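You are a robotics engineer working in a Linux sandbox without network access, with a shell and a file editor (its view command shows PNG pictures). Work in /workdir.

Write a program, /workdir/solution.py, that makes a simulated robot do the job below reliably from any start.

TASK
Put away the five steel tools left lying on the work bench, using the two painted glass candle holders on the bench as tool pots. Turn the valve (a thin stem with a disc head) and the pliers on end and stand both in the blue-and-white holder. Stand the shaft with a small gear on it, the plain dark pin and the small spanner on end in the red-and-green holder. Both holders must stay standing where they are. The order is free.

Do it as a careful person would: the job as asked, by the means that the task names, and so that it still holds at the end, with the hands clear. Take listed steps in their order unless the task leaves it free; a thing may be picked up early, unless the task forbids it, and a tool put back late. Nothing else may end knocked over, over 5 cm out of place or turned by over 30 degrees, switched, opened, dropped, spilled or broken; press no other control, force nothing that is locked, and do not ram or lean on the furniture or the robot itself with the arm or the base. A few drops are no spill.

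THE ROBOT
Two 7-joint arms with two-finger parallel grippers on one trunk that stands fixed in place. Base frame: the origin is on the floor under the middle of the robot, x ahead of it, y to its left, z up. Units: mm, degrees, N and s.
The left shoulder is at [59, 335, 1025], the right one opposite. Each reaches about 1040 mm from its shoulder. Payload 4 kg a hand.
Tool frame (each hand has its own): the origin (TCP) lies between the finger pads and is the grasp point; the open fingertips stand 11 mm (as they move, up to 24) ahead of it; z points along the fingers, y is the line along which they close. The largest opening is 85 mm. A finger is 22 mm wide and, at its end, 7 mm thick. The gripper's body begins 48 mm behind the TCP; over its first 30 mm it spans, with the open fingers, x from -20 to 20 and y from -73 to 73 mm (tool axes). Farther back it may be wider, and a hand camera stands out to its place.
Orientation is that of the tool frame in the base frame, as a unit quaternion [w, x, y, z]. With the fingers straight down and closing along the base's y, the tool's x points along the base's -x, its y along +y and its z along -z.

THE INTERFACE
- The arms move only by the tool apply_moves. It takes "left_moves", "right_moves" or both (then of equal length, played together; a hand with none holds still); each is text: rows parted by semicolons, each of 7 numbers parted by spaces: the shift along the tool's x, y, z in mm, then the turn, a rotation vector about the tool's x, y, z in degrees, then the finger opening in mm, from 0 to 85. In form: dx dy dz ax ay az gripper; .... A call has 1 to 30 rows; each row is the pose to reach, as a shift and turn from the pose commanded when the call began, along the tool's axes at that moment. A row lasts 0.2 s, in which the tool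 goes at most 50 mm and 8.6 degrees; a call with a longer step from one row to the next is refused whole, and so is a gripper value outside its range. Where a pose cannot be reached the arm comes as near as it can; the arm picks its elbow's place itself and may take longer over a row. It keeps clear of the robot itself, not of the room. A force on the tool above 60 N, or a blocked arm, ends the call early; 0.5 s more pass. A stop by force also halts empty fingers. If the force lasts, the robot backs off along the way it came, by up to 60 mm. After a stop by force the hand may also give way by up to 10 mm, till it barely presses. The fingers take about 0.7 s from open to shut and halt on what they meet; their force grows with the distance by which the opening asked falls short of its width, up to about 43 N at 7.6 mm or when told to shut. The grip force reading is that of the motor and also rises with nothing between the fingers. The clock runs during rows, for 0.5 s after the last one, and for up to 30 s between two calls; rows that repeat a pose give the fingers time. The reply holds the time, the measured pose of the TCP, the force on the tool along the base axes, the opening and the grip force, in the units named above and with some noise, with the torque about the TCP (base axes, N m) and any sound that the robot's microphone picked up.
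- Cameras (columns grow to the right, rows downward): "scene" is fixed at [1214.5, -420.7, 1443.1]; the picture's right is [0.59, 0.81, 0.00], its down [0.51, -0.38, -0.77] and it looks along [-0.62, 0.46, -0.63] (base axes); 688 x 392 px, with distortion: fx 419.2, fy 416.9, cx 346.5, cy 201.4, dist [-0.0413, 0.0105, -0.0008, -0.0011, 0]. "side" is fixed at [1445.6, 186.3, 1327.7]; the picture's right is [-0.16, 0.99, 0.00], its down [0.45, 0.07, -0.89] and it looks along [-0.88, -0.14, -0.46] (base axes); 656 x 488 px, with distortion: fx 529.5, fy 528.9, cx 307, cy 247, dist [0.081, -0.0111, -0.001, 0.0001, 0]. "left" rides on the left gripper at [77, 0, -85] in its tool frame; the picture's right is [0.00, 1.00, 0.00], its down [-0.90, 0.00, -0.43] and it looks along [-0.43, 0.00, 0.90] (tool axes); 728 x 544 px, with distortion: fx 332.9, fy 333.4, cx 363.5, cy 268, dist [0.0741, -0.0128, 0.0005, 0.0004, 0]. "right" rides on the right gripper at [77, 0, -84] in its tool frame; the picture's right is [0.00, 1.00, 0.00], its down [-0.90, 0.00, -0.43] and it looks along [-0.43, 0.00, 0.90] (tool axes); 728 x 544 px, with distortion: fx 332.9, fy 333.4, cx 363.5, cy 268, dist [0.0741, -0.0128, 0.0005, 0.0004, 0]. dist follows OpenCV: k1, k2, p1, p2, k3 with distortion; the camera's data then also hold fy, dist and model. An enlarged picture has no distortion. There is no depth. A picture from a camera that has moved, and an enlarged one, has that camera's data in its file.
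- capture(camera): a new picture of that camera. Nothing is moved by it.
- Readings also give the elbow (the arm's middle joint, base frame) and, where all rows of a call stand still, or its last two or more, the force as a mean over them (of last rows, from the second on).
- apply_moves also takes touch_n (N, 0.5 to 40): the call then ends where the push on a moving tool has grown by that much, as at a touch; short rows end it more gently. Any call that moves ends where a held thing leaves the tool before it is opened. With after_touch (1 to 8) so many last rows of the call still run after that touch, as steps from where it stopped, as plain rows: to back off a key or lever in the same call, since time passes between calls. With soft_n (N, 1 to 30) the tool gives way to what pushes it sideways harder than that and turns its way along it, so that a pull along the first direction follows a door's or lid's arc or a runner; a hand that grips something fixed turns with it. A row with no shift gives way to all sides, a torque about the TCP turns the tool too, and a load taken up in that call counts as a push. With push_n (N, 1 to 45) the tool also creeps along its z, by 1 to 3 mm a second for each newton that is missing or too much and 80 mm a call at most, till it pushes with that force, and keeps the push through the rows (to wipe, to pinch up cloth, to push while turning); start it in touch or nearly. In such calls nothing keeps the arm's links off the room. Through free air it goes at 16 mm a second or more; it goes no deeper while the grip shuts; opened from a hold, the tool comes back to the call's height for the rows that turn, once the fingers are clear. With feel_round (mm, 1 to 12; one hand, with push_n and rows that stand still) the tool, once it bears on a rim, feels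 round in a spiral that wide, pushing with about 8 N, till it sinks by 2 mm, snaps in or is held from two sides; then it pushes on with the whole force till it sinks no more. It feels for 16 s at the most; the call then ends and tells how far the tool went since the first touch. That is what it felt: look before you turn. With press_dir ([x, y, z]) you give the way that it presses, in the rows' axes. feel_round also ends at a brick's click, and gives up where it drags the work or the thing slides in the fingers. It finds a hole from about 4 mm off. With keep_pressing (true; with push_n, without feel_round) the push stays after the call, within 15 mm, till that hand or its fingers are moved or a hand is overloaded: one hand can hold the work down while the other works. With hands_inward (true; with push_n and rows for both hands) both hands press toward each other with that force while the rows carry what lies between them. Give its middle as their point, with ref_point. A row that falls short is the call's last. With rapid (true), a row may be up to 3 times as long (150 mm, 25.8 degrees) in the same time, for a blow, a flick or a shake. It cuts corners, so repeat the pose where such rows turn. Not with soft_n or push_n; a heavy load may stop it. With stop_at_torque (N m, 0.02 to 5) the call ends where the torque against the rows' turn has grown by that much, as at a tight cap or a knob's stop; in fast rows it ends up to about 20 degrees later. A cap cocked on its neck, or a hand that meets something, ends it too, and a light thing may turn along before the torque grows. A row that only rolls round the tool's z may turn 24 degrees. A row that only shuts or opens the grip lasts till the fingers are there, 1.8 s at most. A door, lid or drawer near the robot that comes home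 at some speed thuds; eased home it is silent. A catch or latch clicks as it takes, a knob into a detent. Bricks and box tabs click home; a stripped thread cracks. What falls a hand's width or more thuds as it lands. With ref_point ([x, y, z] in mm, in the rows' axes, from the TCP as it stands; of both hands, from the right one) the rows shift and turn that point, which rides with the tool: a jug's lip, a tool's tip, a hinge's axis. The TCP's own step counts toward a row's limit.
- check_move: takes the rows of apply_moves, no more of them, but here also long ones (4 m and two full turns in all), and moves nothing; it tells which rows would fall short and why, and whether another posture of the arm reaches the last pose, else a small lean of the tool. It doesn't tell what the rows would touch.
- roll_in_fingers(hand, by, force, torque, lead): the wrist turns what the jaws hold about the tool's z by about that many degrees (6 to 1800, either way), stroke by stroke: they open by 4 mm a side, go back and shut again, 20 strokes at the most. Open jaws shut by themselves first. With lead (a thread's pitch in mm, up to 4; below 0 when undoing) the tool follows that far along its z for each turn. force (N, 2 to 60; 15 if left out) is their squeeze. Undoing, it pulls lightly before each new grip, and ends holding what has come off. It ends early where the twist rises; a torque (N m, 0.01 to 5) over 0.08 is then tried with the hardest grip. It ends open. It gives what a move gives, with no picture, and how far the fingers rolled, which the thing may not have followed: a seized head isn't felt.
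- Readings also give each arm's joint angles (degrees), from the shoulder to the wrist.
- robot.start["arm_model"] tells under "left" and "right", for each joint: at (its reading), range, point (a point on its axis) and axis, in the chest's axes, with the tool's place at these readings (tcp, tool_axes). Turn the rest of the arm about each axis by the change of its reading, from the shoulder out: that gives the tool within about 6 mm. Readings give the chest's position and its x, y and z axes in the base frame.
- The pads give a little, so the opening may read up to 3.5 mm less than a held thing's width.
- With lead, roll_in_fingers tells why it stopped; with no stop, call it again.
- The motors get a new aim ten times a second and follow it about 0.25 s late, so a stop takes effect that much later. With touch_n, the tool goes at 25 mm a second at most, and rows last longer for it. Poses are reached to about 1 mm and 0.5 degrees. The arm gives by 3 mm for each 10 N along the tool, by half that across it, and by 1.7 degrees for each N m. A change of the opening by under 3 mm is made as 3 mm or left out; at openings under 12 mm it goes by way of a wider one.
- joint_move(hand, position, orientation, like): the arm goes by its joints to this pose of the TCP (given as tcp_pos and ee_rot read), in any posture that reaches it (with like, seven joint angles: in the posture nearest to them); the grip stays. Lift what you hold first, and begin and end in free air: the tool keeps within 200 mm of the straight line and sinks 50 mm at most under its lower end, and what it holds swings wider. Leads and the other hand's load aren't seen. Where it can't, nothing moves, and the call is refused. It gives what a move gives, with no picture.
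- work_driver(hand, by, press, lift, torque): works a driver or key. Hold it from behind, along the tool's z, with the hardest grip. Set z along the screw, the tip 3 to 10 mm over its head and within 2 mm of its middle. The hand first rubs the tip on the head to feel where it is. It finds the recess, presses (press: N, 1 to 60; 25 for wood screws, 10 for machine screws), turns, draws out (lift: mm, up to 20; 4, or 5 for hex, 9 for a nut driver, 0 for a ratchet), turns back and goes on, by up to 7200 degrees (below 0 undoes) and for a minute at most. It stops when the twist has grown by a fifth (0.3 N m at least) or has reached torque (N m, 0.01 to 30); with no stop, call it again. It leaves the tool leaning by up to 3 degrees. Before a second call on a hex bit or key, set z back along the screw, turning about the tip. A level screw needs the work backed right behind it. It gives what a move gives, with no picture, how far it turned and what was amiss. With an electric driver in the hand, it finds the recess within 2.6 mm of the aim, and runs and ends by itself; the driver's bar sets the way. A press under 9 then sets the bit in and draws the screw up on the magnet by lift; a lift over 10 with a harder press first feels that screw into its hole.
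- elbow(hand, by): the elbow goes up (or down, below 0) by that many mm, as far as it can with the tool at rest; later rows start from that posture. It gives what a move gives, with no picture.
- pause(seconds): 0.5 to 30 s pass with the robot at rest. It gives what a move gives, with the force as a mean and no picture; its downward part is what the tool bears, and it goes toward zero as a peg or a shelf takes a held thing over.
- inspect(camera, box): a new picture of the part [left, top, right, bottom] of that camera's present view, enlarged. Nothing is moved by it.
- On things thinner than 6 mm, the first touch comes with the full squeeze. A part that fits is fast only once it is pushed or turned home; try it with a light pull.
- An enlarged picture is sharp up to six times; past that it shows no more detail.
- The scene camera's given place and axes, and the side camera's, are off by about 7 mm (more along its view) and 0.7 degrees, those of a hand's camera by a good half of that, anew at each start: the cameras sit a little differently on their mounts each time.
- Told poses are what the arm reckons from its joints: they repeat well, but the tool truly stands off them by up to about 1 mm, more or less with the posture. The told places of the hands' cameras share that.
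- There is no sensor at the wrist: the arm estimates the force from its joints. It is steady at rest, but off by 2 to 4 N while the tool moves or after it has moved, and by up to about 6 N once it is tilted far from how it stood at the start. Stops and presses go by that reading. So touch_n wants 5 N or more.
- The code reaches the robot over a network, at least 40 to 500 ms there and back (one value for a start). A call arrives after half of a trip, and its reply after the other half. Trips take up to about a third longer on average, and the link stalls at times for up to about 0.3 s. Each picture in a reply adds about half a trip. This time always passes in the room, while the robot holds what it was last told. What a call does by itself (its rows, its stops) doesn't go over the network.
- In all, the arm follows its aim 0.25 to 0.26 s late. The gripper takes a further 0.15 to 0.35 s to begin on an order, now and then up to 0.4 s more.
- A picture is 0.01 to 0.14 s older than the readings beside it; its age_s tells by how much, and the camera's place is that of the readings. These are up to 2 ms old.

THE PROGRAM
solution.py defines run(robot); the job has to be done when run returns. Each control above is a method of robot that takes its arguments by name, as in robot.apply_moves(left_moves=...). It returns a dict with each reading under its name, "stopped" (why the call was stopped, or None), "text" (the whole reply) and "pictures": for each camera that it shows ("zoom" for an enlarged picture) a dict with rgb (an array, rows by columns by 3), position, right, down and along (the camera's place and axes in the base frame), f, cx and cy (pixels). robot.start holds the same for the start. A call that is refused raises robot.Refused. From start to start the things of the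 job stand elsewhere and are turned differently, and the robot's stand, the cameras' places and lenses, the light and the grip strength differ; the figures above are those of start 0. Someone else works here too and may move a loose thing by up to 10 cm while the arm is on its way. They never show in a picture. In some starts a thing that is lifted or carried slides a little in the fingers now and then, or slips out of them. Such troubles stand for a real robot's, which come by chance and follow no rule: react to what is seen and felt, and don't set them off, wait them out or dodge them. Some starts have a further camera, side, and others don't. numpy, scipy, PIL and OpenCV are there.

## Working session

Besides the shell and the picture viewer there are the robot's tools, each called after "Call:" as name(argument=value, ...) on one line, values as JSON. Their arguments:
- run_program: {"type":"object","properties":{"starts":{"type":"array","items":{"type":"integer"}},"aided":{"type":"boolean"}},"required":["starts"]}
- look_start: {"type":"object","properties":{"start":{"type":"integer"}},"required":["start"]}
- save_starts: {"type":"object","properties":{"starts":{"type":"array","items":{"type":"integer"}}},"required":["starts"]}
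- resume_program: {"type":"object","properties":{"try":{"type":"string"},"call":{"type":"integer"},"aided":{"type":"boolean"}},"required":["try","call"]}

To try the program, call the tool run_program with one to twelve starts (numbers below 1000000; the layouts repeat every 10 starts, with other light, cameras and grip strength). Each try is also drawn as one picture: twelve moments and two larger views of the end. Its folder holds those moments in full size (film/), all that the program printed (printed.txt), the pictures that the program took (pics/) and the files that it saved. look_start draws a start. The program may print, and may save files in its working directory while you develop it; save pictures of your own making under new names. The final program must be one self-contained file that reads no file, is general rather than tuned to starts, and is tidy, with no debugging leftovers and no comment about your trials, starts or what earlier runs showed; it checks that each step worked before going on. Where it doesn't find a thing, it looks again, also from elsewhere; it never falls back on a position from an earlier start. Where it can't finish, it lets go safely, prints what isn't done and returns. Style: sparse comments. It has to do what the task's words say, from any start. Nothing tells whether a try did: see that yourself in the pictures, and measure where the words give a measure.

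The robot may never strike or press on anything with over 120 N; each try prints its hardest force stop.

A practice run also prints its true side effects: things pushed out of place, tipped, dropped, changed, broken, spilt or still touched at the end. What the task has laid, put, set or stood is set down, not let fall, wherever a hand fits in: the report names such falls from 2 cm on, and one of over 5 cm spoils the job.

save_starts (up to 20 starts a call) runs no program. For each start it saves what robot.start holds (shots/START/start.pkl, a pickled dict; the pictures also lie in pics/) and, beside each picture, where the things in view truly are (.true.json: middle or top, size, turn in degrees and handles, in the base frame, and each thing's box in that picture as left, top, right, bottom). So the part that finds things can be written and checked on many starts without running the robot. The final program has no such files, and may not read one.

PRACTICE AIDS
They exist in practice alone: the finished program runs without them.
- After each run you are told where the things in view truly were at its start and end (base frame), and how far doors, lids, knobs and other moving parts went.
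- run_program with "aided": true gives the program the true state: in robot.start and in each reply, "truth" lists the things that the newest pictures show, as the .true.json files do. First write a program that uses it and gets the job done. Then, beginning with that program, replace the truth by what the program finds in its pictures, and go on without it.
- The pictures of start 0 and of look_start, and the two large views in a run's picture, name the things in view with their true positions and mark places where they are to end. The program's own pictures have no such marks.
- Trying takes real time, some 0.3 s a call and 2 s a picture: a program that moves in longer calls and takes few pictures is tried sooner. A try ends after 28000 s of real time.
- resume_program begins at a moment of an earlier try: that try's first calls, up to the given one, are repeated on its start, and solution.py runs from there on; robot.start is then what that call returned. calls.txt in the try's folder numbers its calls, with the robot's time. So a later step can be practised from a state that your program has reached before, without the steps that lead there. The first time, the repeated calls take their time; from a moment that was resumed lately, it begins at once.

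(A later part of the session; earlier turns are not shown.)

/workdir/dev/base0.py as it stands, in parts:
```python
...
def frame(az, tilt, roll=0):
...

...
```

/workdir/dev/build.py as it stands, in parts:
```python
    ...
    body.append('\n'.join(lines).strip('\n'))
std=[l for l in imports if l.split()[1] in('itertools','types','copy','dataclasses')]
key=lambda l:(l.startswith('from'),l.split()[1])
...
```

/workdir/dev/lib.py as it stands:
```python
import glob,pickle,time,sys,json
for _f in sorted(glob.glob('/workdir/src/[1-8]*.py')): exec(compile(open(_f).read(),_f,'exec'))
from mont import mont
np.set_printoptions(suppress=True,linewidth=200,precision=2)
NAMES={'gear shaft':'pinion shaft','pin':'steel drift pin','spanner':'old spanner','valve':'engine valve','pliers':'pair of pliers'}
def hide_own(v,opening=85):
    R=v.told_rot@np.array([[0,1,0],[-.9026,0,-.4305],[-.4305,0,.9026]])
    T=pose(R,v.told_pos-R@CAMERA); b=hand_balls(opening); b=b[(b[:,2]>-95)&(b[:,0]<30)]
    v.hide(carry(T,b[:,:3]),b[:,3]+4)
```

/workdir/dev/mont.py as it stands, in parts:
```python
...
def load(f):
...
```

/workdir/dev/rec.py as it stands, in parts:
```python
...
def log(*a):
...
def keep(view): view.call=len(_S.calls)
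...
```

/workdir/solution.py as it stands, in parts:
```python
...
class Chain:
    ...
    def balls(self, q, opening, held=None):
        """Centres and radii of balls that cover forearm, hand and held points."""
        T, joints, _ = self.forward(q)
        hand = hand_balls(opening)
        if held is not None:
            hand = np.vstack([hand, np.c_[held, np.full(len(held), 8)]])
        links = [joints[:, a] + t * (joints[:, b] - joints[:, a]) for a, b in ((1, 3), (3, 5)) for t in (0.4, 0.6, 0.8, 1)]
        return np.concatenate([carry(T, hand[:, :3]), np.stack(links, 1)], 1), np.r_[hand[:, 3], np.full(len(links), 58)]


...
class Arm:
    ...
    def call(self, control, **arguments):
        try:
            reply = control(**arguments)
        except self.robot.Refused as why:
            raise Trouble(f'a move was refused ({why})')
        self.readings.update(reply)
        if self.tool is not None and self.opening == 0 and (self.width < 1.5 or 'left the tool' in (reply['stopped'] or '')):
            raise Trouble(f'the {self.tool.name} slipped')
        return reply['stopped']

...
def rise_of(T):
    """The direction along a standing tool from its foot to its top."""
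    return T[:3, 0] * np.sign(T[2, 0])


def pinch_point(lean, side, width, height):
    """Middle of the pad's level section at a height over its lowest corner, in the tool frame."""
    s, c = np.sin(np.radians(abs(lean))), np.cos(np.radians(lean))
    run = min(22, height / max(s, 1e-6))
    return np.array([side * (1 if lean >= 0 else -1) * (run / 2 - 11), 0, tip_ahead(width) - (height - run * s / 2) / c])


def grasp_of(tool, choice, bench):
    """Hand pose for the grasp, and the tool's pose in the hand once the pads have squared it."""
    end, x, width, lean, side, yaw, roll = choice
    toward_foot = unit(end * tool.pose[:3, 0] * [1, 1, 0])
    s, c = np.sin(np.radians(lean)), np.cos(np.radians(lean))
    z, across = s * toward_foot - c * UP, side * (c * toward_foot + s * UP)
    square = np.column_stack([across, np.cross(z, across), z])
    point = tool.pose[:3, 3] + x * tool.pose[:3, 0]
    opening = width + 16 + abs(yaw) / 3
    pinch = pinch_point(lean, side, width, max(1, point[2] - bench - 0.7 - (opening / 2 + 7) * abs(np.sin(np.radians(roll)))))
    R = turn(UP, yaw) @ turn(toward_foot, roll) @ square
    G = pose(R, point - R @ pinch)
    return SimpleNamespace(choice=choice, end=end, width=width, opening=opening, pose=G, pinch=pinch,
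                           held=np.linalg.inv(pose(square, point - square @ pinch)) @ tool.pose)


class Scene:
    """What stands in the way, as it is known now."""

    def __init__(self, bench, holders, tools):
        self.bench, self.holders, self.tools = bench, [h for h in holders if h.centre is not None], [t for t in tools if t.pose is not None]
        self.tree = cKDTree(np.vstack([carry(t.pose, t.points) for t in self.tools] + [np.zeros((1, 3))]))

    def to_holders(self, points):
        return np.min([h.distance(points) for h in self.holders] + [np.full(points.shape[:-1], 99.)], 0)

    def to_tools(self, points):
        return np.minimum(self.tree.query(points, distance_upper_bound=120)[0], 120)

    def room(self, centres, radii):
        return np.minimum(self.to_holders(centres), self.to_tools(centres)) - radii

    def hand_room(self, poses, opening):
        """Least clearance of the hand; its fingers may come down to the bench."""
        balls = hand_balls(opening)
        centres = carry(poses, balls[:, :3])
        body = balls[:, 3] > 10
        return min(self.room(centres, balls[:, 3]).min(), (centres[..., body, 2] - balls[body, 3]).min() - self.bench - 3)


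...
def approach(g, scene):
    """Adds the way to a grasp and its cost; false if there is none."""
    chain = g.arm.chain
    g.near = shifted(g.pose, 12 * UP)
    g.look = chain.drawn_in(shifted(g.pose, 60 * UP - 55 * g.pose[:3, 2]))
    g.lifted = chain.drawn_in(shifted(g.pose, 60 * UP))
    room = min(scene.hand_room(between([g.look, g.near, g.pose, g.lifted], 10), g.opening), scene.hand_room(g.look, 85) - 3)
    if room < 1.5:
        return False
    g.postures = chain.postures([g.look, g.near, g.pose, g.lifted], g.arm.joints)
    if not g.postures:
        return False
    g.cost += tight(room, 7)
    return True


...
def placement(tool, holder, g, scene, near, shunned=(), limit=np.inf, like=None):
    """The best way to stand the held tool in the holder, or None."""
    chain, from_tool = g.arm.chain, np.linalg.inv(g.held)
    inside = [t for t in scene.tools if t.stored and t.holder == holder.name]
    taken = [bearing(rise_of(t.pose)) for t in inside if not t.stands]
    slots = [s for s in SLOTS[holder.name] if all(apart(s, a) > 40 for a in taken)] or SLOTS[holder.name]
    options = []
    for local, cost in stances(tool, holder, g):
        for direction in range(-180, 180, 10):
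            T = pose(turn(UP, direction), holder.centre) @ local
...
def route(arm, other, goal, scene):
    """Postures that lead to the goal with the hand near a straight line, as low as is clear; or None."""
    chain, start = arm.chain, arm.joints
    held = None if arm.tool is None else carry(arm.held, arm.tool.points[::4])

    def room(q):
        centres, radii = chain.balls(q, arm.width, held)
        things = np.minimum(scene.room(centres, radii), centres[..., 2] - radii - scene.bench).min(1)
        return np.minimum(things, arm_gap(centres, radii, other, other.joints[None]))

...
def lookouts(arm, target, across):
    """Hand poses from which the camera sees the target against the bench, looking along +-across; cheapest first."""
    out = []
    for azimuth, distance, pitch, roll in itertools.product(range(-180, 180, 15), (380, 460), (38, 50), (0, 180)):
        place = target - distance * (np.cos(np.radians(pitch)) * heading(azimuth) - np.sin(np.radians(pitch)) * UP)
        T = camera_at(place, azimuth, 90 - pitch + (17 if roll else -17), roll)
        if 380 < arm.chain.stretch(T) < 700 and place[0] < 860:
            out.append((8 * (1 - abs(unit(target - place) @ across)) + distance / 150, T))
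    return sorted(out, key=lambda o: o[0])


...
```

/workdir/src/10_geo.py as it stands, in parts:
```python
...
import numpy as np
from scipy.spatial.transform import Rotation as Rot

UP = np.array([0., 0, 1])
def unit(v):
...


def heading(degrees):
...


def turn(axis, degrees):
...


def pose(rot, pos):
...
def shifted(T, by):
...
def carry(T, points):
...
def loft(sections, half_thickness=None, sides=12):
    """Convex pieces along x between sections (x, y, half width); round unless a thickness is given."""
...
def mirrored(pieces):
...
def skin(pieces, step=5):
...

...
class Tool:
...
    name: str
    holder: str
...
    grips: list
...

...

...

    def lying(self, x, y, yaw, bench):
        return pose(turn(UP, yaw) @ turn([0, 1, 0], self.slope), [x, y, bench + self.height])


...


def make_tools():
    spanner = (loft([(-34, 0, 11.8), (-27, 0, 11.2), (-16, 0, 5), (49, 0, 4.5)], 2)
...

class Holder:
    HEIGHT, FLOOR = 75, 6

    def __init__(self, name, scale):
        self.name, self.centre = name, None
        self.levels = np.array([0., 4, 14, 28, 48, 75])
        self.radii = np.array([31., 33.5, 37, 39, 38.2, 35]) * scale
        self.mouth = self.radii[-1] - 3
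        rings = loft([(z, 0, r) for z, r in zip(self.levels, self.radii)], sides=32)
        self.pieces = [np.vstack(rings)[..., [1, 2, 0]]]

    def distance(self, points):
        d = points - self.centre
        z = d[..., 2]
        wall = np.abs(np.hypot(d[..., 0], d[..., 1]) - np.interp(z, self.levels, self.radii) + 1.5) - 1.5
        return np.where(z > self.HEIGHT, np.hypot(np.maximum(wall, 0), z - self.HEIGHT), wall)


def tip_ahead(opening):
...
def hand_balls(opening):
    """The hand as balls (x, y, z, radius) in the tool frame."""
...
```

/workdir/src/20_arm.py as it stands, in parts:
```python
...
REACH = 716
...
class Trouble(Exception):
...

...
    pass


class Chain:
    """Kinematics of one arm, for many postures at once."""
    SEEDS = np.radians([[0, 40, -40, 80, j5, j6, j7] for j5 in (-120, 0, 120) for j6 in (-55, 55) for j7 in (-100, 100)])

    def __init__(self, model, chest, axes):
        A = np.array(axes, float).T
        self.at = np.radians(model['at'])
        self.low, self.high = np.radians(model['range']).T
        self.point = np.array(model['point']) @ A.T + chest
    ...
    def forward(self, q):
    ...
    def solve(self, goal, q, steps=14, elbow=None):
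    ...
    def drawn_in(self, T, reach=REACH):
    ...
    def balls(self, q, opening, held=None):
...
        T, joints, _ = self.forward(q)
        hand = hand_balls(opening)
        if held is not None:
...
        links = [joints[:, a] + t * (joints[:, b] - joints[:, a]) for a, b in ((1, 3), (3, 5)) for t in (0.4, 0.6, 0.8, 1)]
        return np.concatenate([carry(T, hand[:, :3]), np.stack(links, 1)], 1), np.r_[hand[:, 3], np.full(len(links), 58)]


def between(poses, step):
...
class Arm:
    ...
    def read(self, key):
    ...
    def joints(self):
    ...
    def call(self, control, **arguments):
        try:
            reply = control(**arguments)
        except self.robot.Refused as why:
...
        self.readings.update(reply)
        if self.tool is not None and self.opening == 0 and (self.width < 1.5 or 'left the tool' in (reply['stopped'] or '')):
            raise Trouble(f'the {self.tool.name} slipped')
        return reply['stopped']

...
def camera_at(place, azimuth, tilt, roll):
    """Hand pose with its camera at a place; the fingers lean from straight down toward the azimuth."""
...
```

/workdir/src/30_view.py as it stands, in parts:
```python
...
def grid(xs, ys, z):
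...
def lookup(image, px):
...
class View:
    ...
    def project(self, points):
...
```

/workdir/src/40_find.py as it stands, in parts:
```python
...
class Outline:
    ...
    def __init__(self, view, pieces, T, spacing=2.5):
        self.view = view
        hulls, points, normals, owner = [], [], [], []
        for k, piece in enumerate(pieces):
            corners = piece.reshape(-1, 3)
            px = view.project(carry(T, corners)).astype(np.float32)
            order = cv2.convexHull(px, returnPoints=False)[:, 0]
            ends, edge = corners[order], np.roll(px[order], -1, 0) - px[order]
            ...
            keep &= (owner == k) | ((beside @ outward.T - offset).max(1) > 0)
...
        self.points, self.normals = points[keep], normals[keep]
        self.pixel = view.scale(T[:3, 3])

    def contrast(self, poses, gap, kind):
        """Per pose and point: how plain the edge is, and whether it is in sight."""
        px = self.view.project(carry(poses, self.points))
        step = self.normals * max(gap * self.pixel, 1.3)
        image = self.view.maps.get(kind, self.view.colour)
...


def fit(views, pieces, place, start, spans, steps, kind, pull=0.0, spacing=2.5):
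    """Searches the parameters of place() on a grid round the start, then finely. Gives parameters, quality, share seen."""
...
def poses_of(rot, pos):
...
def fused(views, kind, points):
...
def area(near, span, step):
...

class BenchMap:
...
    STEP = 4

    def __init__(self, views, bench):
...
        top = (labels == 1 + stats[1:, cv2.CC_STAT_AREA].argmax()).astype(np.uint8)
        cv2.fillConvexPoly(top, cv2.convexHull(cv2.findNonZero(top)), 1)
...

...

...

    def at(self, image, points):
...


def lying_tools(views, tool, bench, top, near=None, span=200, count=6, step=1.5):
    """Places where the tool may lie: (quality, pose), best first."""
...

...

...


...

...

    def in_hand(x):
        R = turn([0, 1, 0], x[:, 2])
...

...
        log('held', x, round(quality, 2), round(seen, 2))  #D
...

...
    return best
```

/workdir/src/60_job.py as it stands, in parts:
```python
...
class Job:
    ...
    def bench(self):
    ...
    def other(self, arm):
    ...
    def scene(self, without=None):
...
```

View /workdir/v/a.png

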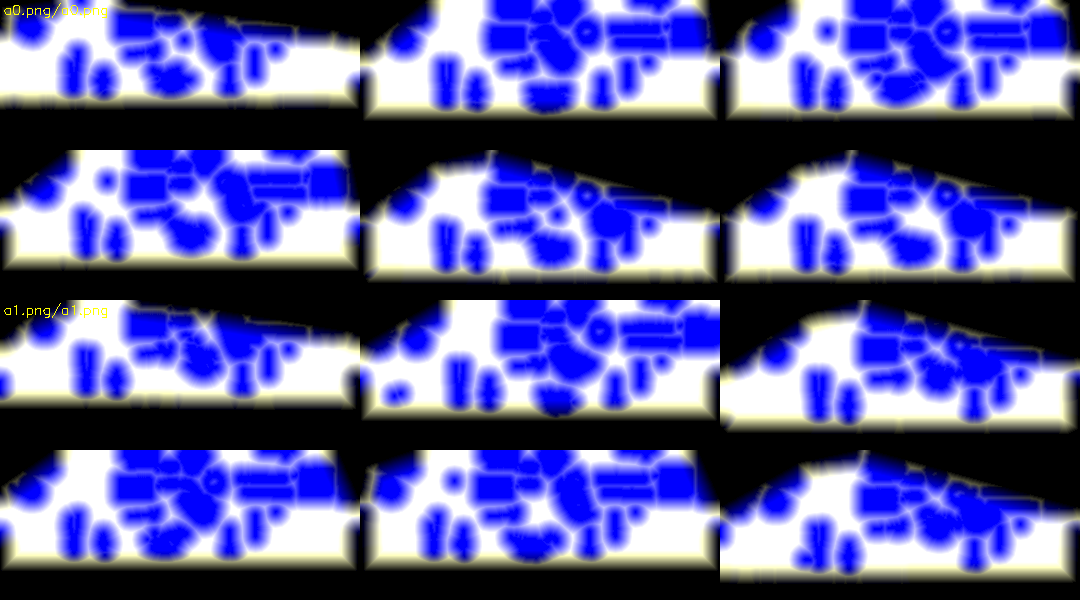

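```bash
cd /workdir && python3 - <<'E'
s=open('src/10_geo.py').read()
a=s.index("class Tool:"); b=s.index("class Holder:")
s=s[:a]+'''@dataclass(eq=False)
class Tool:
    """A tool's long axis is its x. A grip is (end that goes down, x of the pinch, width there, cost)."""
    name: str
    holder: str
    shape: object
    height: float
    least: float
    grips: list
    middle_grips: list
    offsets: tuple
    slots: tuple
    leans: tuple = (35, 45, 25, 15, 7, 0, -7)
    gapes: tuple = (0,)
    slope: float = 0
    flat: bool = False
    symmetric: bool = False
    stands: bool = False

    def __post_init__(self):
        self.pose, self.last_seen, self.stored = None, None, False
        self.reshape(0)
        self.half = self.points[:, 0].max()

    def reshape(self, gape):
        self.gape, self.pieces = gape, self.shape(gape) if callable(self.shape) else self.shape
        self.points = skin(self.pieces)

    def lying(self, x, y, yaw, bench):
        return pose(turn(UP, yaw) @ turn([0, 1, 0], self.slope), [x, y, bench + self.height])


def pliers(gape):
    R, rivet = turn(UP, gape / 2), np.array([-44, 0, 0])
    handle = loft([(-26, 5, 3.2), (-10, 7, 3.2), (10, 10.8, 3.2), (30, 13.6, 3), (50, 14.6, 3), (78, 14.3, 2.8)])
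    jaw = loft([(-78, -2.2, 2.3), (-64, -4.5, 4.5), (-54, -4.8, 4.9)], 4)
    return loft([(-54, 0, 9.7), (-35, 0, 9.7), (-26, 0, 7.5)], 4) + mirrored([(p - rivet) @ R.T + rivet for p in handle + jaw])


def make_tools():
    spanner = (loft([(-34, 0, 11.8), (-27, 0, 11.2), (-16, 0, 5), (49, 0, 4.5)], 2)
               + mirrored(loft([(-49, 6.7, 1), (-43, 8.2, 2.5), (-34, 8.7, 3.1)], 2)))
    pin = loft([(-46.5, 0, 4.5), (46.5, 0, 4.5)])
    shaft = loft([(-56.5, 0, 4.5), (-44, 0, 4.5), (-44, 0, 3.8), (-14, 0, 3.8), (-14, 0, 6), (-10, 0, 6), (-10, 0, 11.5),
                  (8.5, 0, 11.5), (8.5, 0, 6), (16, 0, 6), (16, 0, 4), (56.5, 0, 4)])
    valve = loft([(-54, 0, 17.5), (-51, 0, 17.5), (-47.5, 0, 10), (-42.5, 0, 3.8), (-35, 0, 2.9), (54, 0, 2.8)], sides=16)
    return [
        Tool('spanner', 'red', spanner, height=2, least=0.53, grips=[(1, -33, 23.6, 0), (-1, 37, 9.3, 0)], middle_grips=[(-4, 10)],
             offsets=(20, 17, 14), slots=(-35, 45), flat=True),
        Tool('pin', 'red', pin, height=4.6, least=0.58, grips=[(1, -37, 9, 0), (-1, 37, 9, 0)], middle_grips=[(0, 9)],
             offsets=(18, 15, 12), slots=(-35, 45), symmetric=True),
        Tool('gear shaft', 'red', shaft, height=11.5, least=0.37, grips=[(1, -40, 9, 0), (-1, 40, 9, 0)], middle_grips=[(-30, 9), (30, 9)],
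             offsets=(12, 9), slots=(185,), symmetric=True),
        Tool('valve', 'blue', valve, height=10.2, least=0.45, grips=[(-1, 32, 6, 0)], middle_grips=[(-22, 6)],
             offsets=(-8,), slots=(-20,), slope=8, stands=True),
        Tool('pliers', 'blue', pliers, height=4, least=0.4, grips=[(-1, 12, 31, 0), (-1, 22, 32.5, 1.5)], middle_grips=[(-42, 19.4)],
             offsets=(17, 14), slots=(-20,), leans=(7, 15, 25, 0, 35), gapes=(0, 4, 8, 13, 20, 27), flat=True)]


'''+s[b:]
s=s.replace("import numpy as np\n","from dataclasses import dataclass\nimport numpy as np\n",1)
open('src/10_geo.py','w').write(s)
s=open('dev/build.py').read().replace("'types','copy'","'types','copy','dataclasses'"); open('dev/build.py','w').write(s)

s=open('src/20_arm.py').read()
s=s.replace('''class Chain:''','''class Refusal(Trouble):
    pass


class Chain:''')
s=s.replace("raise Trouble(f'a move was refused ({why})')","raise Refusal(f'a move was refused ({why})')")
s=s.replace("""        if self.tool is not None and self.opening == 0 and (self.width < 1.5 or 'left the tool' in (reply['stopped'] or '')):
""","""        if self.tool is not None and self.opening == 0 and (self.width < 1.5 or 'left the tool' in (reply['stopped'] or '')):
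""")
s=s.replace("hand = np.vstack([hand, np.c_[held, np.full(len(held), 8)]])","hand = np.vstack([hand, np.c_[held, 6 + 0.2 * np.linalg.norm(held - [0, 0, 20], axis=1)]])")
s=s.replace('"""Centres and radii of balls that cover forearm, hand and held points."""','"""Centres and radii of balls that cover forearm, hand and held points, which may have pivoted."""')
open('src/20_arm.py','w').write(s)

s=open('src/40_find.py').read()
a=s.index("class BenchMap:"); b=s.index("def lying_tools(")
s=s[:a]+'''class BenchMap:
    """How far places are from the bench's edge, and from things other than the tools."""
    STEP = 4

    def __init__(self, views, bench):
        self.points = grid(*area(None, 0, self.STEP), bench)
        self.wood = (fused(views, 'wood', self.points)[0] > 0.7).astype(np.uint8)
        _, labels, stats, _ = cv2.connectedComponentsWithStats(cv2.morphologyEx(self.wood, cv2.MORPH_OPEN, np.ones((9, 9))))
        top = (labels == 1 + stats[1:, cv2.CC_STAT_AREA].argmax()).astype(np.uint8)
        cv2.fillConvexPoly(top, cv2.convexHull(cv2.findNonZero(top)), 1)
        self.top, self.bare = self.distances(np.maximum.accumulate(top, 0)), None

    def distances(self, mask):
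        return cv2.distanceTransform(mask, cv2.DIST_L2, 5) * self.STEP

    def discount_tools(self, scene):
        self.bare = self.distances(cv2.medianBlur(self.wood, 3) | (scene.to_tools(self.points) < 24))

    def at(self, image, points):
        return lookup(image, (points - self.points[0, 0])[..., 1::-1] / self.STEP)


'''+s[b:]
a=s.index("def fit_held(")
s=s[:a]+'''def fit_held(view, tool, hand, held, pinch):
    """Fits slides along the pads and a pivot between them: (quality, the tool's pose in the hand)."""
    slides = np.array([held[:3, 0], np.cross(held[:3, 0], [0, 1, 0])])

    def in_hand(x):
        R = turn([0, 1, 0], x[:, 2])
        return poses_of(R, pinch - R @ pinch + x[:, :2] @ slides) @ held

    def attempt(pivot, spans):
        x, quality, seen = fit([view], tool.pieces, lambda x: hand @ in_hand(x), [0, 0, pivot], spans, [2, 2, 2], 'steel', pull=0.004)
        log('held', x, round(quality, 2), round(seen, 2))  #D
        return quality * min(1, seen / 0.4), in_hand(x[None])[0]

    best = attempt(0, (12, 8, 12))
    if best[0] < tool.least:
        best = max([best] + [attempt(pivot, (24, 14, 10)) for pivot in range(-60, 61, 20)], key=lambda f: f[0])
    return best
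'''
s=s.replace("""        px = self.view.project(carry(poses, self.points))
""","""        px = self.view.project(carry(poses, self.points))
""")
s=s.replace("""        self.points, self.normals = points[keep], normals[keep]""","""        keep[0] = True
        self.points, self.normals = points[keep], normals[keep]""")
open('src/40_find.py','w').write(s)
E
cat > src/50_plan.py <<'E'
import itertools
from types import SimpleNamespace

import numpy as np
from scipy.spatial import cKDTree


def bearing(v):
    return np.degrees(np.arctan2(v[1], v[0]))


def apart(a, b):
    return np.abs((np.subtract(a, b) + 180) % 360 - 180)


def rise_of(T):
    """The direction along a standing tool from its foot to its top."""
    return T[:3, 0] * np.sign(T[2, 0])


def tight(room, wanted):
    return max(0, wanted - room) ** 2 / wanted


class Scene:
    """What stands in the way, as it is known now."""

    def __init__(self, bench, holders, tools):
        self.bench = bench
        self.holders = [h for h in holders if h.centre is not None]
        self.tools = [t for t in tools if t.pose is not None]
        self.tree = cKDTree(np.vstack([carry(t.pose, t.points) for t in self.tools] + [np.zeros((1, 3))]))

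    def to_holders(self, points):
        return np.min([h.distance(points) for h in self.holders] + [np.full(points.shape[:-1], 999.)], 0)

    def to_tools(self, points, within=120):
        return np.minimum(self.tree.query(points, distance_upper_bound=within)[0], within)

    def room(self, centres, radii, within=120):
        return np.minimum(self.to_holders(centres), self.to_tools(centres, within)) - radii

    def hand_room(self, poses, opening):
        """Least clearance of the hand; its fingers may come down to the bench."""
        balls = hand_balls(opening)
        centres, radii = carry(poses, balls[:, :3]), balls[:, 3]
        body = radii > 10
        return min(self.room(centres[..., ~body, :], radii[~body], 18).min(), self.room(centres[..., body, :], radii[body], 64).min(),
                   (centres[..., body, 2] - radii[body]).min() - self.bench - 3)


def pinch_point(lean, side, width, height):
    """Middle of the pad's level section at a height over its lowest corner, in the tool frame."""
    s, c = np.sin(np.radians(abs(lean))), np.cos(np.radians(lean))
    run = min(22, height / max(s, 1e-6))
    return np.array([side * (1 if lean >= 0 else -1) * (run / 2 - 11), 0, tip_ahead(width) - (height - run * s / 2) / c])


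def grasp_of(tool, choice, bench):
    """Hand pose for the grasp, and the tool's pose in the hand once the pads have squared it.

    The fingers lean toward the tool's foot; with side 1 the camera is on the foot's side too."""
    end, x, width, lean, side, yaw, roll = choice
    toward_foot = unit(end * tool.pose[:3, 0] * [1, 1, 0])
    s, c = np.sin(np.radians(lean)), np.cos(np.radians(lean))
    z, across = s * toward_foot - c * UP, side * (c * toward_foot + s * UP)
    square = np.column_stack([across, np.cross(z, across), z])
    point = tool.pose[:3, 3] + x * tool.pose[:3, 0]
    opening = min(85, width + 16 + abs(yaw) / 3 + (x + 55) * np.radians(tool.gape))
    depth = point[2] - bench - 0.5 - (opening / 2 + 7) * abs(np.sin(np.radians(roll)))
    pinch = pinch_point(lean, side, width, max(1, depth))
    R = turn(UP, yaw) @ turn(toward_foot, roll) @ square
    return SimpleNamespace(choice=choice, end=end, width=width, opening=opening, pose=pose(R, point - R @ pinch), pinch=pinch,
                           held=np.linalg.inv(pose(square, point - square @ pinch)) @ tool.pose)


def grasps(arms, tool, scene, grips, leans):
    """Grasps within reach, cheapest first."""
    out = []
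    skews = [(yaw, 0) for yaw in (0, 7, -7, 14, -14)]
    if not tool.flat:
        skews += [(yaw, roll) for yaw in (14, -14, 22, -22) for roll in (6, -6)]
    for (end, x, width, cost), lean, side, (yaw, roll), arm in itertools.product(grips, leans, (1, -1), skews, arms):
        g = grasp_of(tool, (end, x, width, lean, side, yaw, roll), scene.bench)
        stretch = arm.chain.stretch(g.pose)
        if stretch < REACH + 8:
            g.arm = arm
            g.cost = cost + 0.7 * leans.index(lean) + (side < 0) + abs(yaw) / 4 + abs(roll) / 2 + max(0, stretch - 690) / 30
            out.append(g)
    return sorted(out, key=lambda g: g.cost)


def approach(g, scene):
    """Adds the way to a grasp and its cost; false if there is none."""
    chain = g.arm.chain
    g.look = chain.drawn_in(shifted(g.pose, 50 * UP - 45 * g.pose[:3, 2]))
    way = [g.look, shifted(g.pose, 8 * UP), g.pose, chain.drawn_in(shifted(g.pose, 50 * UP))]
    room = min(scene.hand_room(between(way, 10), g.opening), scene.hand_room(g.look, 85) - 3)
    g.postures = chain.postures(way, g.arm.joints) if room > 1.5 else []
    g.cost += tight(room, 7)
    return bool(g.postures)


def stances(tool, holder, g):
    """Poses of the tool in a holder at the origin, leaning on the rim toward +x, the hand's heading twisted from that.

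    The foot stands near the wall, since a tool that leans far slides on the glass."""
    held_z = unit(g.held[2, :3] * [0, 1, 1])
    own = np.column_stack([[-g.end, 0, 0], held_z, np.cross([-g.end, 0, 0], held_z)])
    twists = (0,) if tool.stands else [way + by for way in (0, 180) for by in (0, 15, -15, 30, -30, 50, -50)]
    for offset, twist in itertools.product(tool.offsets, twists):
        best = None
        for lean in (0,) if tool.stands else np.arange(3, 20, 0.5):
            up = turn([0, 1, 0], lean) @ UP
            out = unit(heading(twist) - up * (heading(twist) @ up))
            T = pose(np.column_stack([up, out, np.cross(up, out)]) @ own.T, [offset, 0, holder.FLOOR] + up * tool.half)
            T[2, 3] += holder.FLOOR - carry(T, tool.points)[:, 2].min()
            if holder.distance(carry(T, tool.points) + holder.centre).min() < 1:
                break
            best = T, lean
        if best:
            askew = min(apart(twist, 0), apart(twist, 180))
            yield best[0], askew / (20 if tool.flat else 35) + max(0, best[1] - 8) / 1.5


def placement(tool, holder, g, scene, near, shunned=(), limit=np.inf, like=None):
    """The best way to stand the held tool in the holder, or None."""
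    chain, from_tool = g.arm.chain, np.linalg.inv(g.held)
    inside = [t for t in scene.tools if t.stored and t.holder == holder.name]
    taken = [bearing(rise_of(t.pose)) for t in inside if not t.stands]
    slots = [s for s in tool.slots if all(apart(s, a) > 40 for a in taken)] or tool.slots
    options = []
    for local, cost in stances(tool, holder, g):
        for direction in range(-175, 180, 10):
            T = pose(turn(UP, direction), holder.centre) @ local
            P = T @ from_tool
            stretch = chain.stretch(shifted(P, (holder.HEIGHT + 8) * UP))
            if stretch < REACH and P[2, 2] < 0.05:
                foot = T[:3, 3] - rise_of(T) * tool.half
                extra = sum(4 * max(0, 1 - np.linalg.norm(foot - f) / 12) for f in shunned)
                extra += 0 if like is None else np.abs(P[:3, :3] - like[:3, :3]).max() * 4
                options.append((cost + extra + min(apart(slots, direction).min() / 20, 3) + max(0, stretch - 690) / 30, direction, T, P, foot))
    release, rated = g.width + 9, []
    for cost, direction, T, P, foot in sorted(options, key=lambda o: o[0])[:400]:
        if cost > min([limit] + [r[0] + 0.7 for r in rated]):
            break
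        away = shifted(P, 55 * unit(0.5 * UP - P[:3, 2]))
        room = scene.hand_room(between([P, away], 10), release)
        if room < 1:
            continue
        ways = []
        for inward in (0, -5) if tool.stands else (3, 7, 12):
            aside = -inward * heading(direction)
            way = [shifted(P, aside + (holder.HEIGHT + 8) * UP), shifted(P, aside + 16 * UP), shifted(P, 5 * rise_of(T))]
            poses = between(way + [P], 8)
            points = carry(poses @ g.held, tool.points)
            walls = scene.to_holders(points).min(1)
            ways.append((tight(min(room, scene.hand_room(poses, g.width)), 6) + 0.6 * tight(scene.to_tools(points, 9).min() - 1, 7)
                         + tight(walls[:-4].min(), 6) + 3 * tight(walls.min(), 1) + abs(inward) / 100, way))
        squeeze, way = min(ways, key=lambda w: w[0])
        rated.append((cost + squeeze, SimpleNamespace(tool_pose=T, pose=P, way=way, away=away, release=release, foot=foot)))
    top = max([holder.centre[2] + holder.HEIGHT + 15] + [carry(t.pose, t.points)[:, 2].max() for t in inside])
    outward, best = unit((holder.centre - chain.shoulder) * [1, 1, 0]), None
    for cost, p in sorted(rated, key=lambda r: r[0])[:6]:
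        if best and cost > best.cost:
            break
        p.stage = chain.drawn_in(shifted(p.pose, (top + 15 - p.foot[2]) * UP - 25 * outward))
        p.postures = chain.postures([p.stage] + p.way + [p.pose, p.away], near)
        if p.postures:
            p.cost = cost + 0.3 * p.postures[0][0]
            best = p if best is None or p.cost < best.cost else best
    return best


def plan_transfer(arms, tool, holder, scene, others, failed=(), limit=14):
    """The cheapest grasp from which the tool can be stood in its holder, or None."""
    best, places = None, {}
    for g in grasps(arms, tool, scene, tool.grips, tool.leans):
        if g.cost + 1.2 > limit:
            break
        if not approach(g, scene):
            continue
        hold = g.arm, g.choice[:5]
        if hold not in places:
            places[hold] = placement(tool, holder, g, others, g.postures[0][2], limit=limit - g.cost)
        g.place = places[hold]
        if g.place:
            total = g.cost + 0.3 * g.postures[0][0] + g.place.cost + 2 * failed.count((g.arm, g.choice[:4]))
            if total < limit:
                best, limit = g, total
    return best


def resting_places(arm, tool, held, holder, scene, bench_map, near):
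    """Bare places to lay a held tool, handiest for its next grasp first: (tool pose, way down, postures)."""
    axis = np.linspace(-tool.half, tool.half, 7)[:, None] * [1, 0, 0]
    from_tool, options = np.linalg.inv(held), []
    for x, y, yaw in itertools.product(range(600, 800, 25), range(-520, 521, 40), range(0, 360, 30)):
        T = tool.lying(x, y, yaw, scene.bench)
        if (T @ from_tool)[2, 2] > 0:
            T = T @ np.diag([1., -1, -1, 1])
        if arm.chain.stretch(T @ from_tool) < REACH - 10:
            awkward = min(apart(yaw + 90 - 90 * end, 0) / 40 + cost for end, _, _, cost in tool.grips)
            options.append((awkward + np.hypot(x - 680, (y - holder.centre[1]) / 3) / 60, T))
    if not options:
        return
    poses = np.array([T for _, T in sorted(options, key=lambda o: o[0])])
    points = carry(poses, axis)
    clear = (bench_map.at(bench_map.bare, points) > 26) & (bench_map.at(bench_map.top, points) > 45) & (scene.room(points, 0) > 50)
    for T in poses[clear.all(1)][:40]:
        P = T @ from_tool
        way = [arm.chain.drawn_in(shifted(P, 50 * UP)), P]
        if scene.hand_room(between(way, 10), 60) > 5:
            postures = arm.chain.postures(way, near)
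            if postures:
                yield T, way, postures


def arm_gap(centres, radii, other, postures):
    theirs, sizes = other.chain.balls(postures, 85)
    big, mine = sizes > 5.5, radii > 5.5
    theirs, sizes = theirs[:, big].reshape(-1, 3), np.tile(sizes[big], len(postures))
    return (np.linalg.norm(centres[:, mine, None] - theirs, axis=-1) - sizes - radii[mine, None]).min((1, 2)) - 12


DETOURS = sorted(itertools.product((0, 70, -70, -150), (0, 90, -90), (0, 35, 70, 110, 160)),
                 key=lambda d: d[2] + 0.5 * abs(d[1]) + (0.5 * d[0] if d[0] > 0 else -0.9 * d[0]))


def route(arm, other, goal, scene, extra=0):
    """Postures that lead to the goal with the hand near a straight line, as low as is clear; or None."""
    chain, start = arm.chain, arm.joints
    held = None if arm.tool is None else carry(arm.held, arm.tool.points[::6])
    wrong = [h for h in scene.holders if arm.tool is not None and h.name != arm.tool.holder]

    def room(q):
        centres, radii = chain.balls(q, arm.width, held)
        things = np.minimum(scene.room(centres, radii, 85), centres[..., 2] - radii - scene.bench).min(1)
        return np.minimum(things, arm_gap(centres, radii, other, other.joints[None]))

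    ends = chain.forward(np.array([start, goal]))[0][:, :3, 3]
    at_ends, fallback = room(np.array([start, goal])), None
    for detour in DETOURS:
        n = max(int(np.abs(goal - start).max() / 0.8) + 1, int(np.linalg.norm(ends[1] - ends[0]) / 260) + 1, 3 if any(detour) else 1) + extra
        t = np.arange(n + 1)[:, None] / n
        way = start + t * (goal - start)
        if n > 1:
            T = chain.forward(way)[0]
            T[:, :3, 3] = ends[0] + t * (ends[1] - ends[0]) + detour * np.minimum(1, 3.5 * np.minimum(t, 1 - t))
            q, ok = chain.solve(np.array([chain.drawn_in(x) for x in T]), way)
            ok[[0, -1]] = False
            ok &= np.abs(q - way).max(1) < 0.9
            way[ok] = q[ok]
        dense = np.vstack([np.linspace(a, b, 12) for a, b in zip(way, way[1:])])
        T = chain.forward(dense)[0]
        tcp = T[:, :3, 3]
        wanted = np.min([np.full(len(dense), 24.)] + [r - 3 + 0.15 * np.linalg.norm(tcp - e, axis=1) for r, e in zip(at_ends, ends)], 0)
        if tcp[:, 0].max() < max(ends[:, 0].max(), 780) + 50 and (room(dense) > wanted).all():
            if all(np.linalg.norm(carry(T, held)[..., :2] - h.centre[:2], axis=-1).min() > 45 for h in wrong):
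                return way[1:]
            fallback = way[1:] if fallback is None else fallback
    return fallback


def lookouts(arm, target, across):
    """Hand poses from which the camera sees the target against the bench, looking along +-across; cheapest first."""
    out = []
    for azimuth, distance, pitch, roll in itertools.product(range(-180, 180, 15), (300, 380, 460), (30, 42), (0, 180)):
        place = target - distance * (np.cos(np.radians(pitch)) * heading(azimuth) - np.sin(np.radians(pitch)) * UP)
        T = camera_at(place, azimuth, 90 - pitch + (17 if roll else -17), roll)
        if 380 < arm.chain.stretch(T) < 705 and place[0] < 860:
            out.append((8 * (1 - abs(unit(target - place) @ across)) + distance / 200, T))
    return sorted(out, key=lambda o: o[0])
E
cat > dev/sim.py <<'E'
import sys; sys.path.insert(0,'/workdir/dev')
from lib import *
class FakeRobot:
    Refused=Exception
    def __init__(s,n): s.start=pickle.load(open(f'/workdir/shots/{n}/start.pkl','rb'))
def world(n):
    rb=FakeRobot(n); rd=dict(rb.start); arms=[Arm(rb,h,rd) for h in('left','right')]
    for a in arms: rd[a.name+'_joint angles']=[-51,-2,-34,106,-10,53,21]
    th=json.load(open(f'/workdir/shots/{n}/pics/000_scene.true.json'))['things']
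    T={t['name']:t for t in th}
    H={'blue':Holder('blue',1),'red':Holder('red',1.05)}
    for t in th:
        if t['name']=='candle holder': H['blue' if t['size'][0]==48 else 'red'].centre=np.array([*t['top'][:2],800.])
    tools=make_tools()
    for t in tools:
        c=T[NAMES[t.name]]['centre']; t.pose=t.lying(c[0],c[1]-(3.5 if t.name=='pliers' else 0),92 if t.name=='valve' else 0,800)
    return rd,arms,H,tools
if __name__=='__main__':
  for n in map(int,sys.argv[1:]):
    rd,arms,H,tools=world(n); print('layout',n)
    for t in tools:
        t0=time.time()
        sc=Scene(800,H.values(),tools); ot=Scene(800,H.values(),[x for x in tools if x is not t])
        g=plan_transfer(arms,t,H[t.holder],sc,ot)
        if g is None: print('  ',t.name,'NONE'); continue
        p=g.place; up=rise_of(p.tool_pose)
        print('  ',t.name[:6],g.arm.name[0],g.choice,'c %.1f %.1f'%(g.cost,p.cost),'lean %.0f dir %.0f'%(np.degrees(np.arccos(up[2])),bearing(up)),'az %.0f pitch %.0f'%(bearing(p.pose[:3,2]),-np.degrees(np.arcsin(p.pose[2,2]))),'room %.1f'%ot.hand_room(between([p.pose,p.away],5),p.release),'dq',np.degrees(np.abs(p.postures[0][1]-g.postures[0][2]).max()).round(),'%.1fs'%(time.time()-t0))
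        t.pose=p.tool_pose; t.stored=True
E
(python3 dev/sim.py 0 1 2 3 4 > /tmp/a.txt &  python3 dev/sim.py 5 6 7 8 9 > /tmp/b.txt; wait; cat /tmp/a.txt /tmp/b.txt)
```

```text
layout 0
   spanne r (1, -33, 23.6, 45, 1, 0, 0) c 0.7 0.6 lean 8 dir 45 az 45 pitch 53 room 5.2 dq 89.0 0.6s
   pin r (1, -37, 9, 35, 1, 0, 0) c 0.0 1.2 lean 8 dir -35 az -35 pitch 44 room 4.8 dq 160.0 0.2s
   gear s l (1, -40, 9, 35, 1, 0, 0) c 0.0 1.8 lean 8 dir -175 az -9 pitch 27 room 12.0 dq 172.0 0.8s
   valve l (-1, 32, 6, 35, 1, 14, 0) c 4.3 0.8 lean 0 dir 0 az -15 pitch 27 room 7.5 dq 136.0 0.2s
   pliers l (-1, 12, 31, 0, 1, 0, 0) c 3.1 3.9 lean 9 dir -25 az -25 pitch 9 room 8.3 dq 151.0 1.4s
layout 1
   spanne r (1, -33, 23.6, 45, 1, 0, 0) c 0.7 0.8 lean 8 dir 45 az 45 pitch 53 room 5.2 dq 94.0 0.4s
   pin r (1, -37, 9, 35, 1, 0, 0) c 0.0 1.2 lean 8 dir -35 az -35 pitch 44 room 4.8 dq 155.0 0.2s
   gear s l (1, -40, 9, 35, 1, 0, 0) c 0.0 2.3 lean 8 dir 175 az -19 pitch 27 room 12.0 dq 166.0 1.1s
   valve l (-1, 32, 6, 35, 1, 14, 0) c 4.3 0.7 lean 0 dir 0 az -15 pitch 27 room 7.5 dq 119.0 0.1s
   pliers l (-1, 12, 31, 0, 1, 0, 0) c 3.0 3.8 lean 9 dir -25 az -25 pitch 9 room 8.3 dq 135.0 1.2s
layout 2
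   spanne r (1, -33, 23.6, 35, 1, 0, 0) c 0.0 1.7 lean 8 dir 45 az 45 pitch 43 room 3.4 dq 75.0 1.2s
   pin r (1, -37, 9, 35, 1, 0, 0) c 0.0 1.2 lean 8 dir -35 az -35 pitch 44 room 4.8 dq 160.0 0.2s
   gear s r (1, -40, 9, 35, 1, 0, 0) c 0.0 1.9 lean 8 dir -175 az 5 pitch 27 room 12.0 dq 102.0 1.6s
   valve l (-1, 32, 6, 35, 1, 0, 0) c 0.0 0.7 lean 0 dir 0 az -15 pitch 27 room 7.5 dq 128.0 0.1s
   pliers l (-1, 12, 31, 7, 1, 0, 0) c 0.0 3.8 lean 9 dir -25 az -25 pitch 16 room 9.9 dq 135.0 3.8s
layout 3
   spanne r (1, -33, 23.6, 45, 1, 0, 0) c 0.7 0.6 lean 8 dir 45 az 45 pitch 53 room 5.2 dq 91.0 0.7s
   pin r (1, -37, 9, 35, 1, 0, 0) c 0.0 1.2 lean 8 dir -35 az -35 pitch 44 room 4.8 dq 163.0 0.3s
   gear s l (1, -40, 9, 35, 1, 0, 0) c 0.0 1.5 lean 8 dir -175 az 5 pitch 27 room 12.0 dq 186.0 0.5s
   valve l (-1, 32, 6, 35, 1, 0, 0) c 0.7 1.2 lean 0 dir 0 az -15 pitch 27 room 7.5 dq 135.0 0.2s
   pliers l (-1, 12, 31, 7, 1, 0, 0) c 0.7 4.3 lean 9 dir -25 az -25 pitch 16 room 9.9 dq 149.0 4.8s
layout 4
   spanne r (1, -33, 23.6, 45, 1, 0, 0) c 0.7 0.6 lean 8 dir 45 az 45 pitch 53 room 5.2 dq 100.0 0.7s
   pin r (1, -37, 9, 35, 1, 0, 0) c 0.0 1.3 lean 8 dir -35 az -35 pitch 44 room 4.8 dq 159.0 0.3s
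   gear s l (1, -40, 9, 35, 1, 0, 0) c 0.0 1.5 lean 8 dir -175 az 5 pitch 27 room 12.0 dq 186.0 0.9s
   valve l (-1, 32, 6, 35, 1, 0, 0) c 0.7 0.8 lean 0 dir 0 az -15 pitch 27 room 7.5 dq 127.0 0.2s
   pliers l (-1, 12, 31, 7, 1, 0, 0) c 0.5 4.0 lean 9 dir -25 az -25 pitch 16 room 9.9 dq 141.0 3.8s
layout 5
   spanne r (1, -33, 23.6, 45, 1, 0, 0) c 0.7 0.7 lean 8 dir 45 az 45 pitch 53 room 5.2 dq 105.0 0.6s
   pin r (1, -37, 9, 35, 1, 0, 0) c 0.0 1.1 lean 8 dir -35 az -35 pitch 44 room 4.8 dq 143.0 0.3s
   gear s r (1, -40, 9, 35, 1, 0, 0) c 0.0 1.4 lean 8 dir -175 az 5 pitch 27 room 12.0 dq 134.0 0.9s
   valve l (-1, 32, 6, 35, 1, 0, 0) c 0.6 0.8 lean 0 dir 0 az -15 pitch 27 room 7.5 dq 122.0 0.2s
   pliers l (-1, 12, 31, 7, 1, 0, 0) c 0.4 3.8 lean 9 dir -25 az -25 pitch 16 room 9.9 dq 135.0 3.5s
layout 6
   spanne r (1, -33, 23.6, 45, 1, 0, 0) c 0.7 0.6 lean 8 dir 45 az 45 pitch 53 room 5.2 dq 98.0 0.9s
   pin r (1, -37, 9, 35, 1, 0, 0) c 0.0 1.2 lean 8 dir -35 az -35 pitch 44 room 4.8 dq 153.0 0.2s
   gear s l (1, -40, 9, 35, 1, 0, 0) c 0.0 1.5 lean 8 dir -175 az 5 pitch 27 room 12.0 dq 184.0 1.0s
   valve l (-1, 32, 6, 35, 1, 0, 0) c 0.6 0.8 lean 0 dir 0 az -15 pitch 27 room 7.5 dq 133.0 0.2s
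   pliers l (-1, 12, 31, 7, 1, 0, 0) c 0.5 3.9 lean 9 dir -25 az -25 pitch 16 room 9.9 dq 143.0 3.6s
layout 7
   spanne r (1, -33, 23.6, 35, 1, 0, 0) c 0.0 1.8 lean 8 dir -35 az -35 pitch 43 room 3.4 dq 155.0 0.9s
   pin r (1, -37, 9, 35, 1, 0, 0) c 0.0 1.0 lean 8 dir 45 az 45 pitch 44 room 4.8 dq 113.0 0.3s
   gear s r (1, -40, 9, 35, 1, 0, 0) c 0.0 1.7 lean 8 dir -175 az 5 pitch 27 room 12.0 dq 94.0 1.4s
   valve l (-1, 32, 6, 35, 1, 0, 0) c 0.0 0.7 lean 0 dir 0 az -15 pitch 27 room 7.5 dq 118.0 0.1s
   pliers l (-1, 12, 31, 7, 1, 0, 0) c 0.0 3.7 lean 9 dir -25 az -25 pitch 16 room 9.9 dq 114.0 3.5s
layout 8
   spanne r (1, -33, 23.6, 45, 1, 0, 0) c 0.7 0.7 lean 8 dir -35 az -35 pitch 53 room 5.2 dq 128.0 0.7s
   pin r (1, -37, 9, 35, 1, 0, 0) c 0.0 1.0 lean 8 dir 45 az 45 pitch 44 room 4.8 dq 104.0 0.3s
   gear s l (1, -40, 9, 35, 1, 0, 0) c 0.0 1.8 lean 8 dir -175 az -9 pitch 27 room 12.0 dq 167.0 1.2s
   valve l (-1, 32, 6, 35, 1, 0, 0) c 0.5 0.8 lean 0 dir 0 az -15 pitch 27 room 7.5 dq 127.0 0.2s
   pliers l (-1, 12, 31, 7, 1, 0, 0) c 0.4 3.9 lean 9 dir -25 az -25 pitch 16 room 9.9 dq 137.0 3.7s
layout 9
   spanne r (1, -33, 23.6, 45, 1, 0, 0) c 0.7 0.6 lean 8 dir 45 az 45 pitch 53 room 5.2 dq 93.0 0.9s
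   pin r (1, -37, 9, 35, 1, 0, 0) c 0.0 1.2 lean 8 dir -35 az -35 pitch 44 room 4.8 dq 163.0 0.3s
   gear s l (1, -40, 9, 35, 1, 0, 0) c 0.0 1.5 lean 8 dir -175 az 5 pitch 27 room 12.0 dq 195.0 0.6s
   valve l (-1, 32, 6, 35, 1, 0, 0) c 0.6 1.3 lean 0 dir 0 az -15 pitch 27 room 7.5 dq 142.0 0.2s
   pliers l (-1, 12, 31, 7, 1, 0, 0) c 0.6 4.3 lean 9 dir -25 az -25 pitch 16 room 9.9 dq 151.0 4.7s
```

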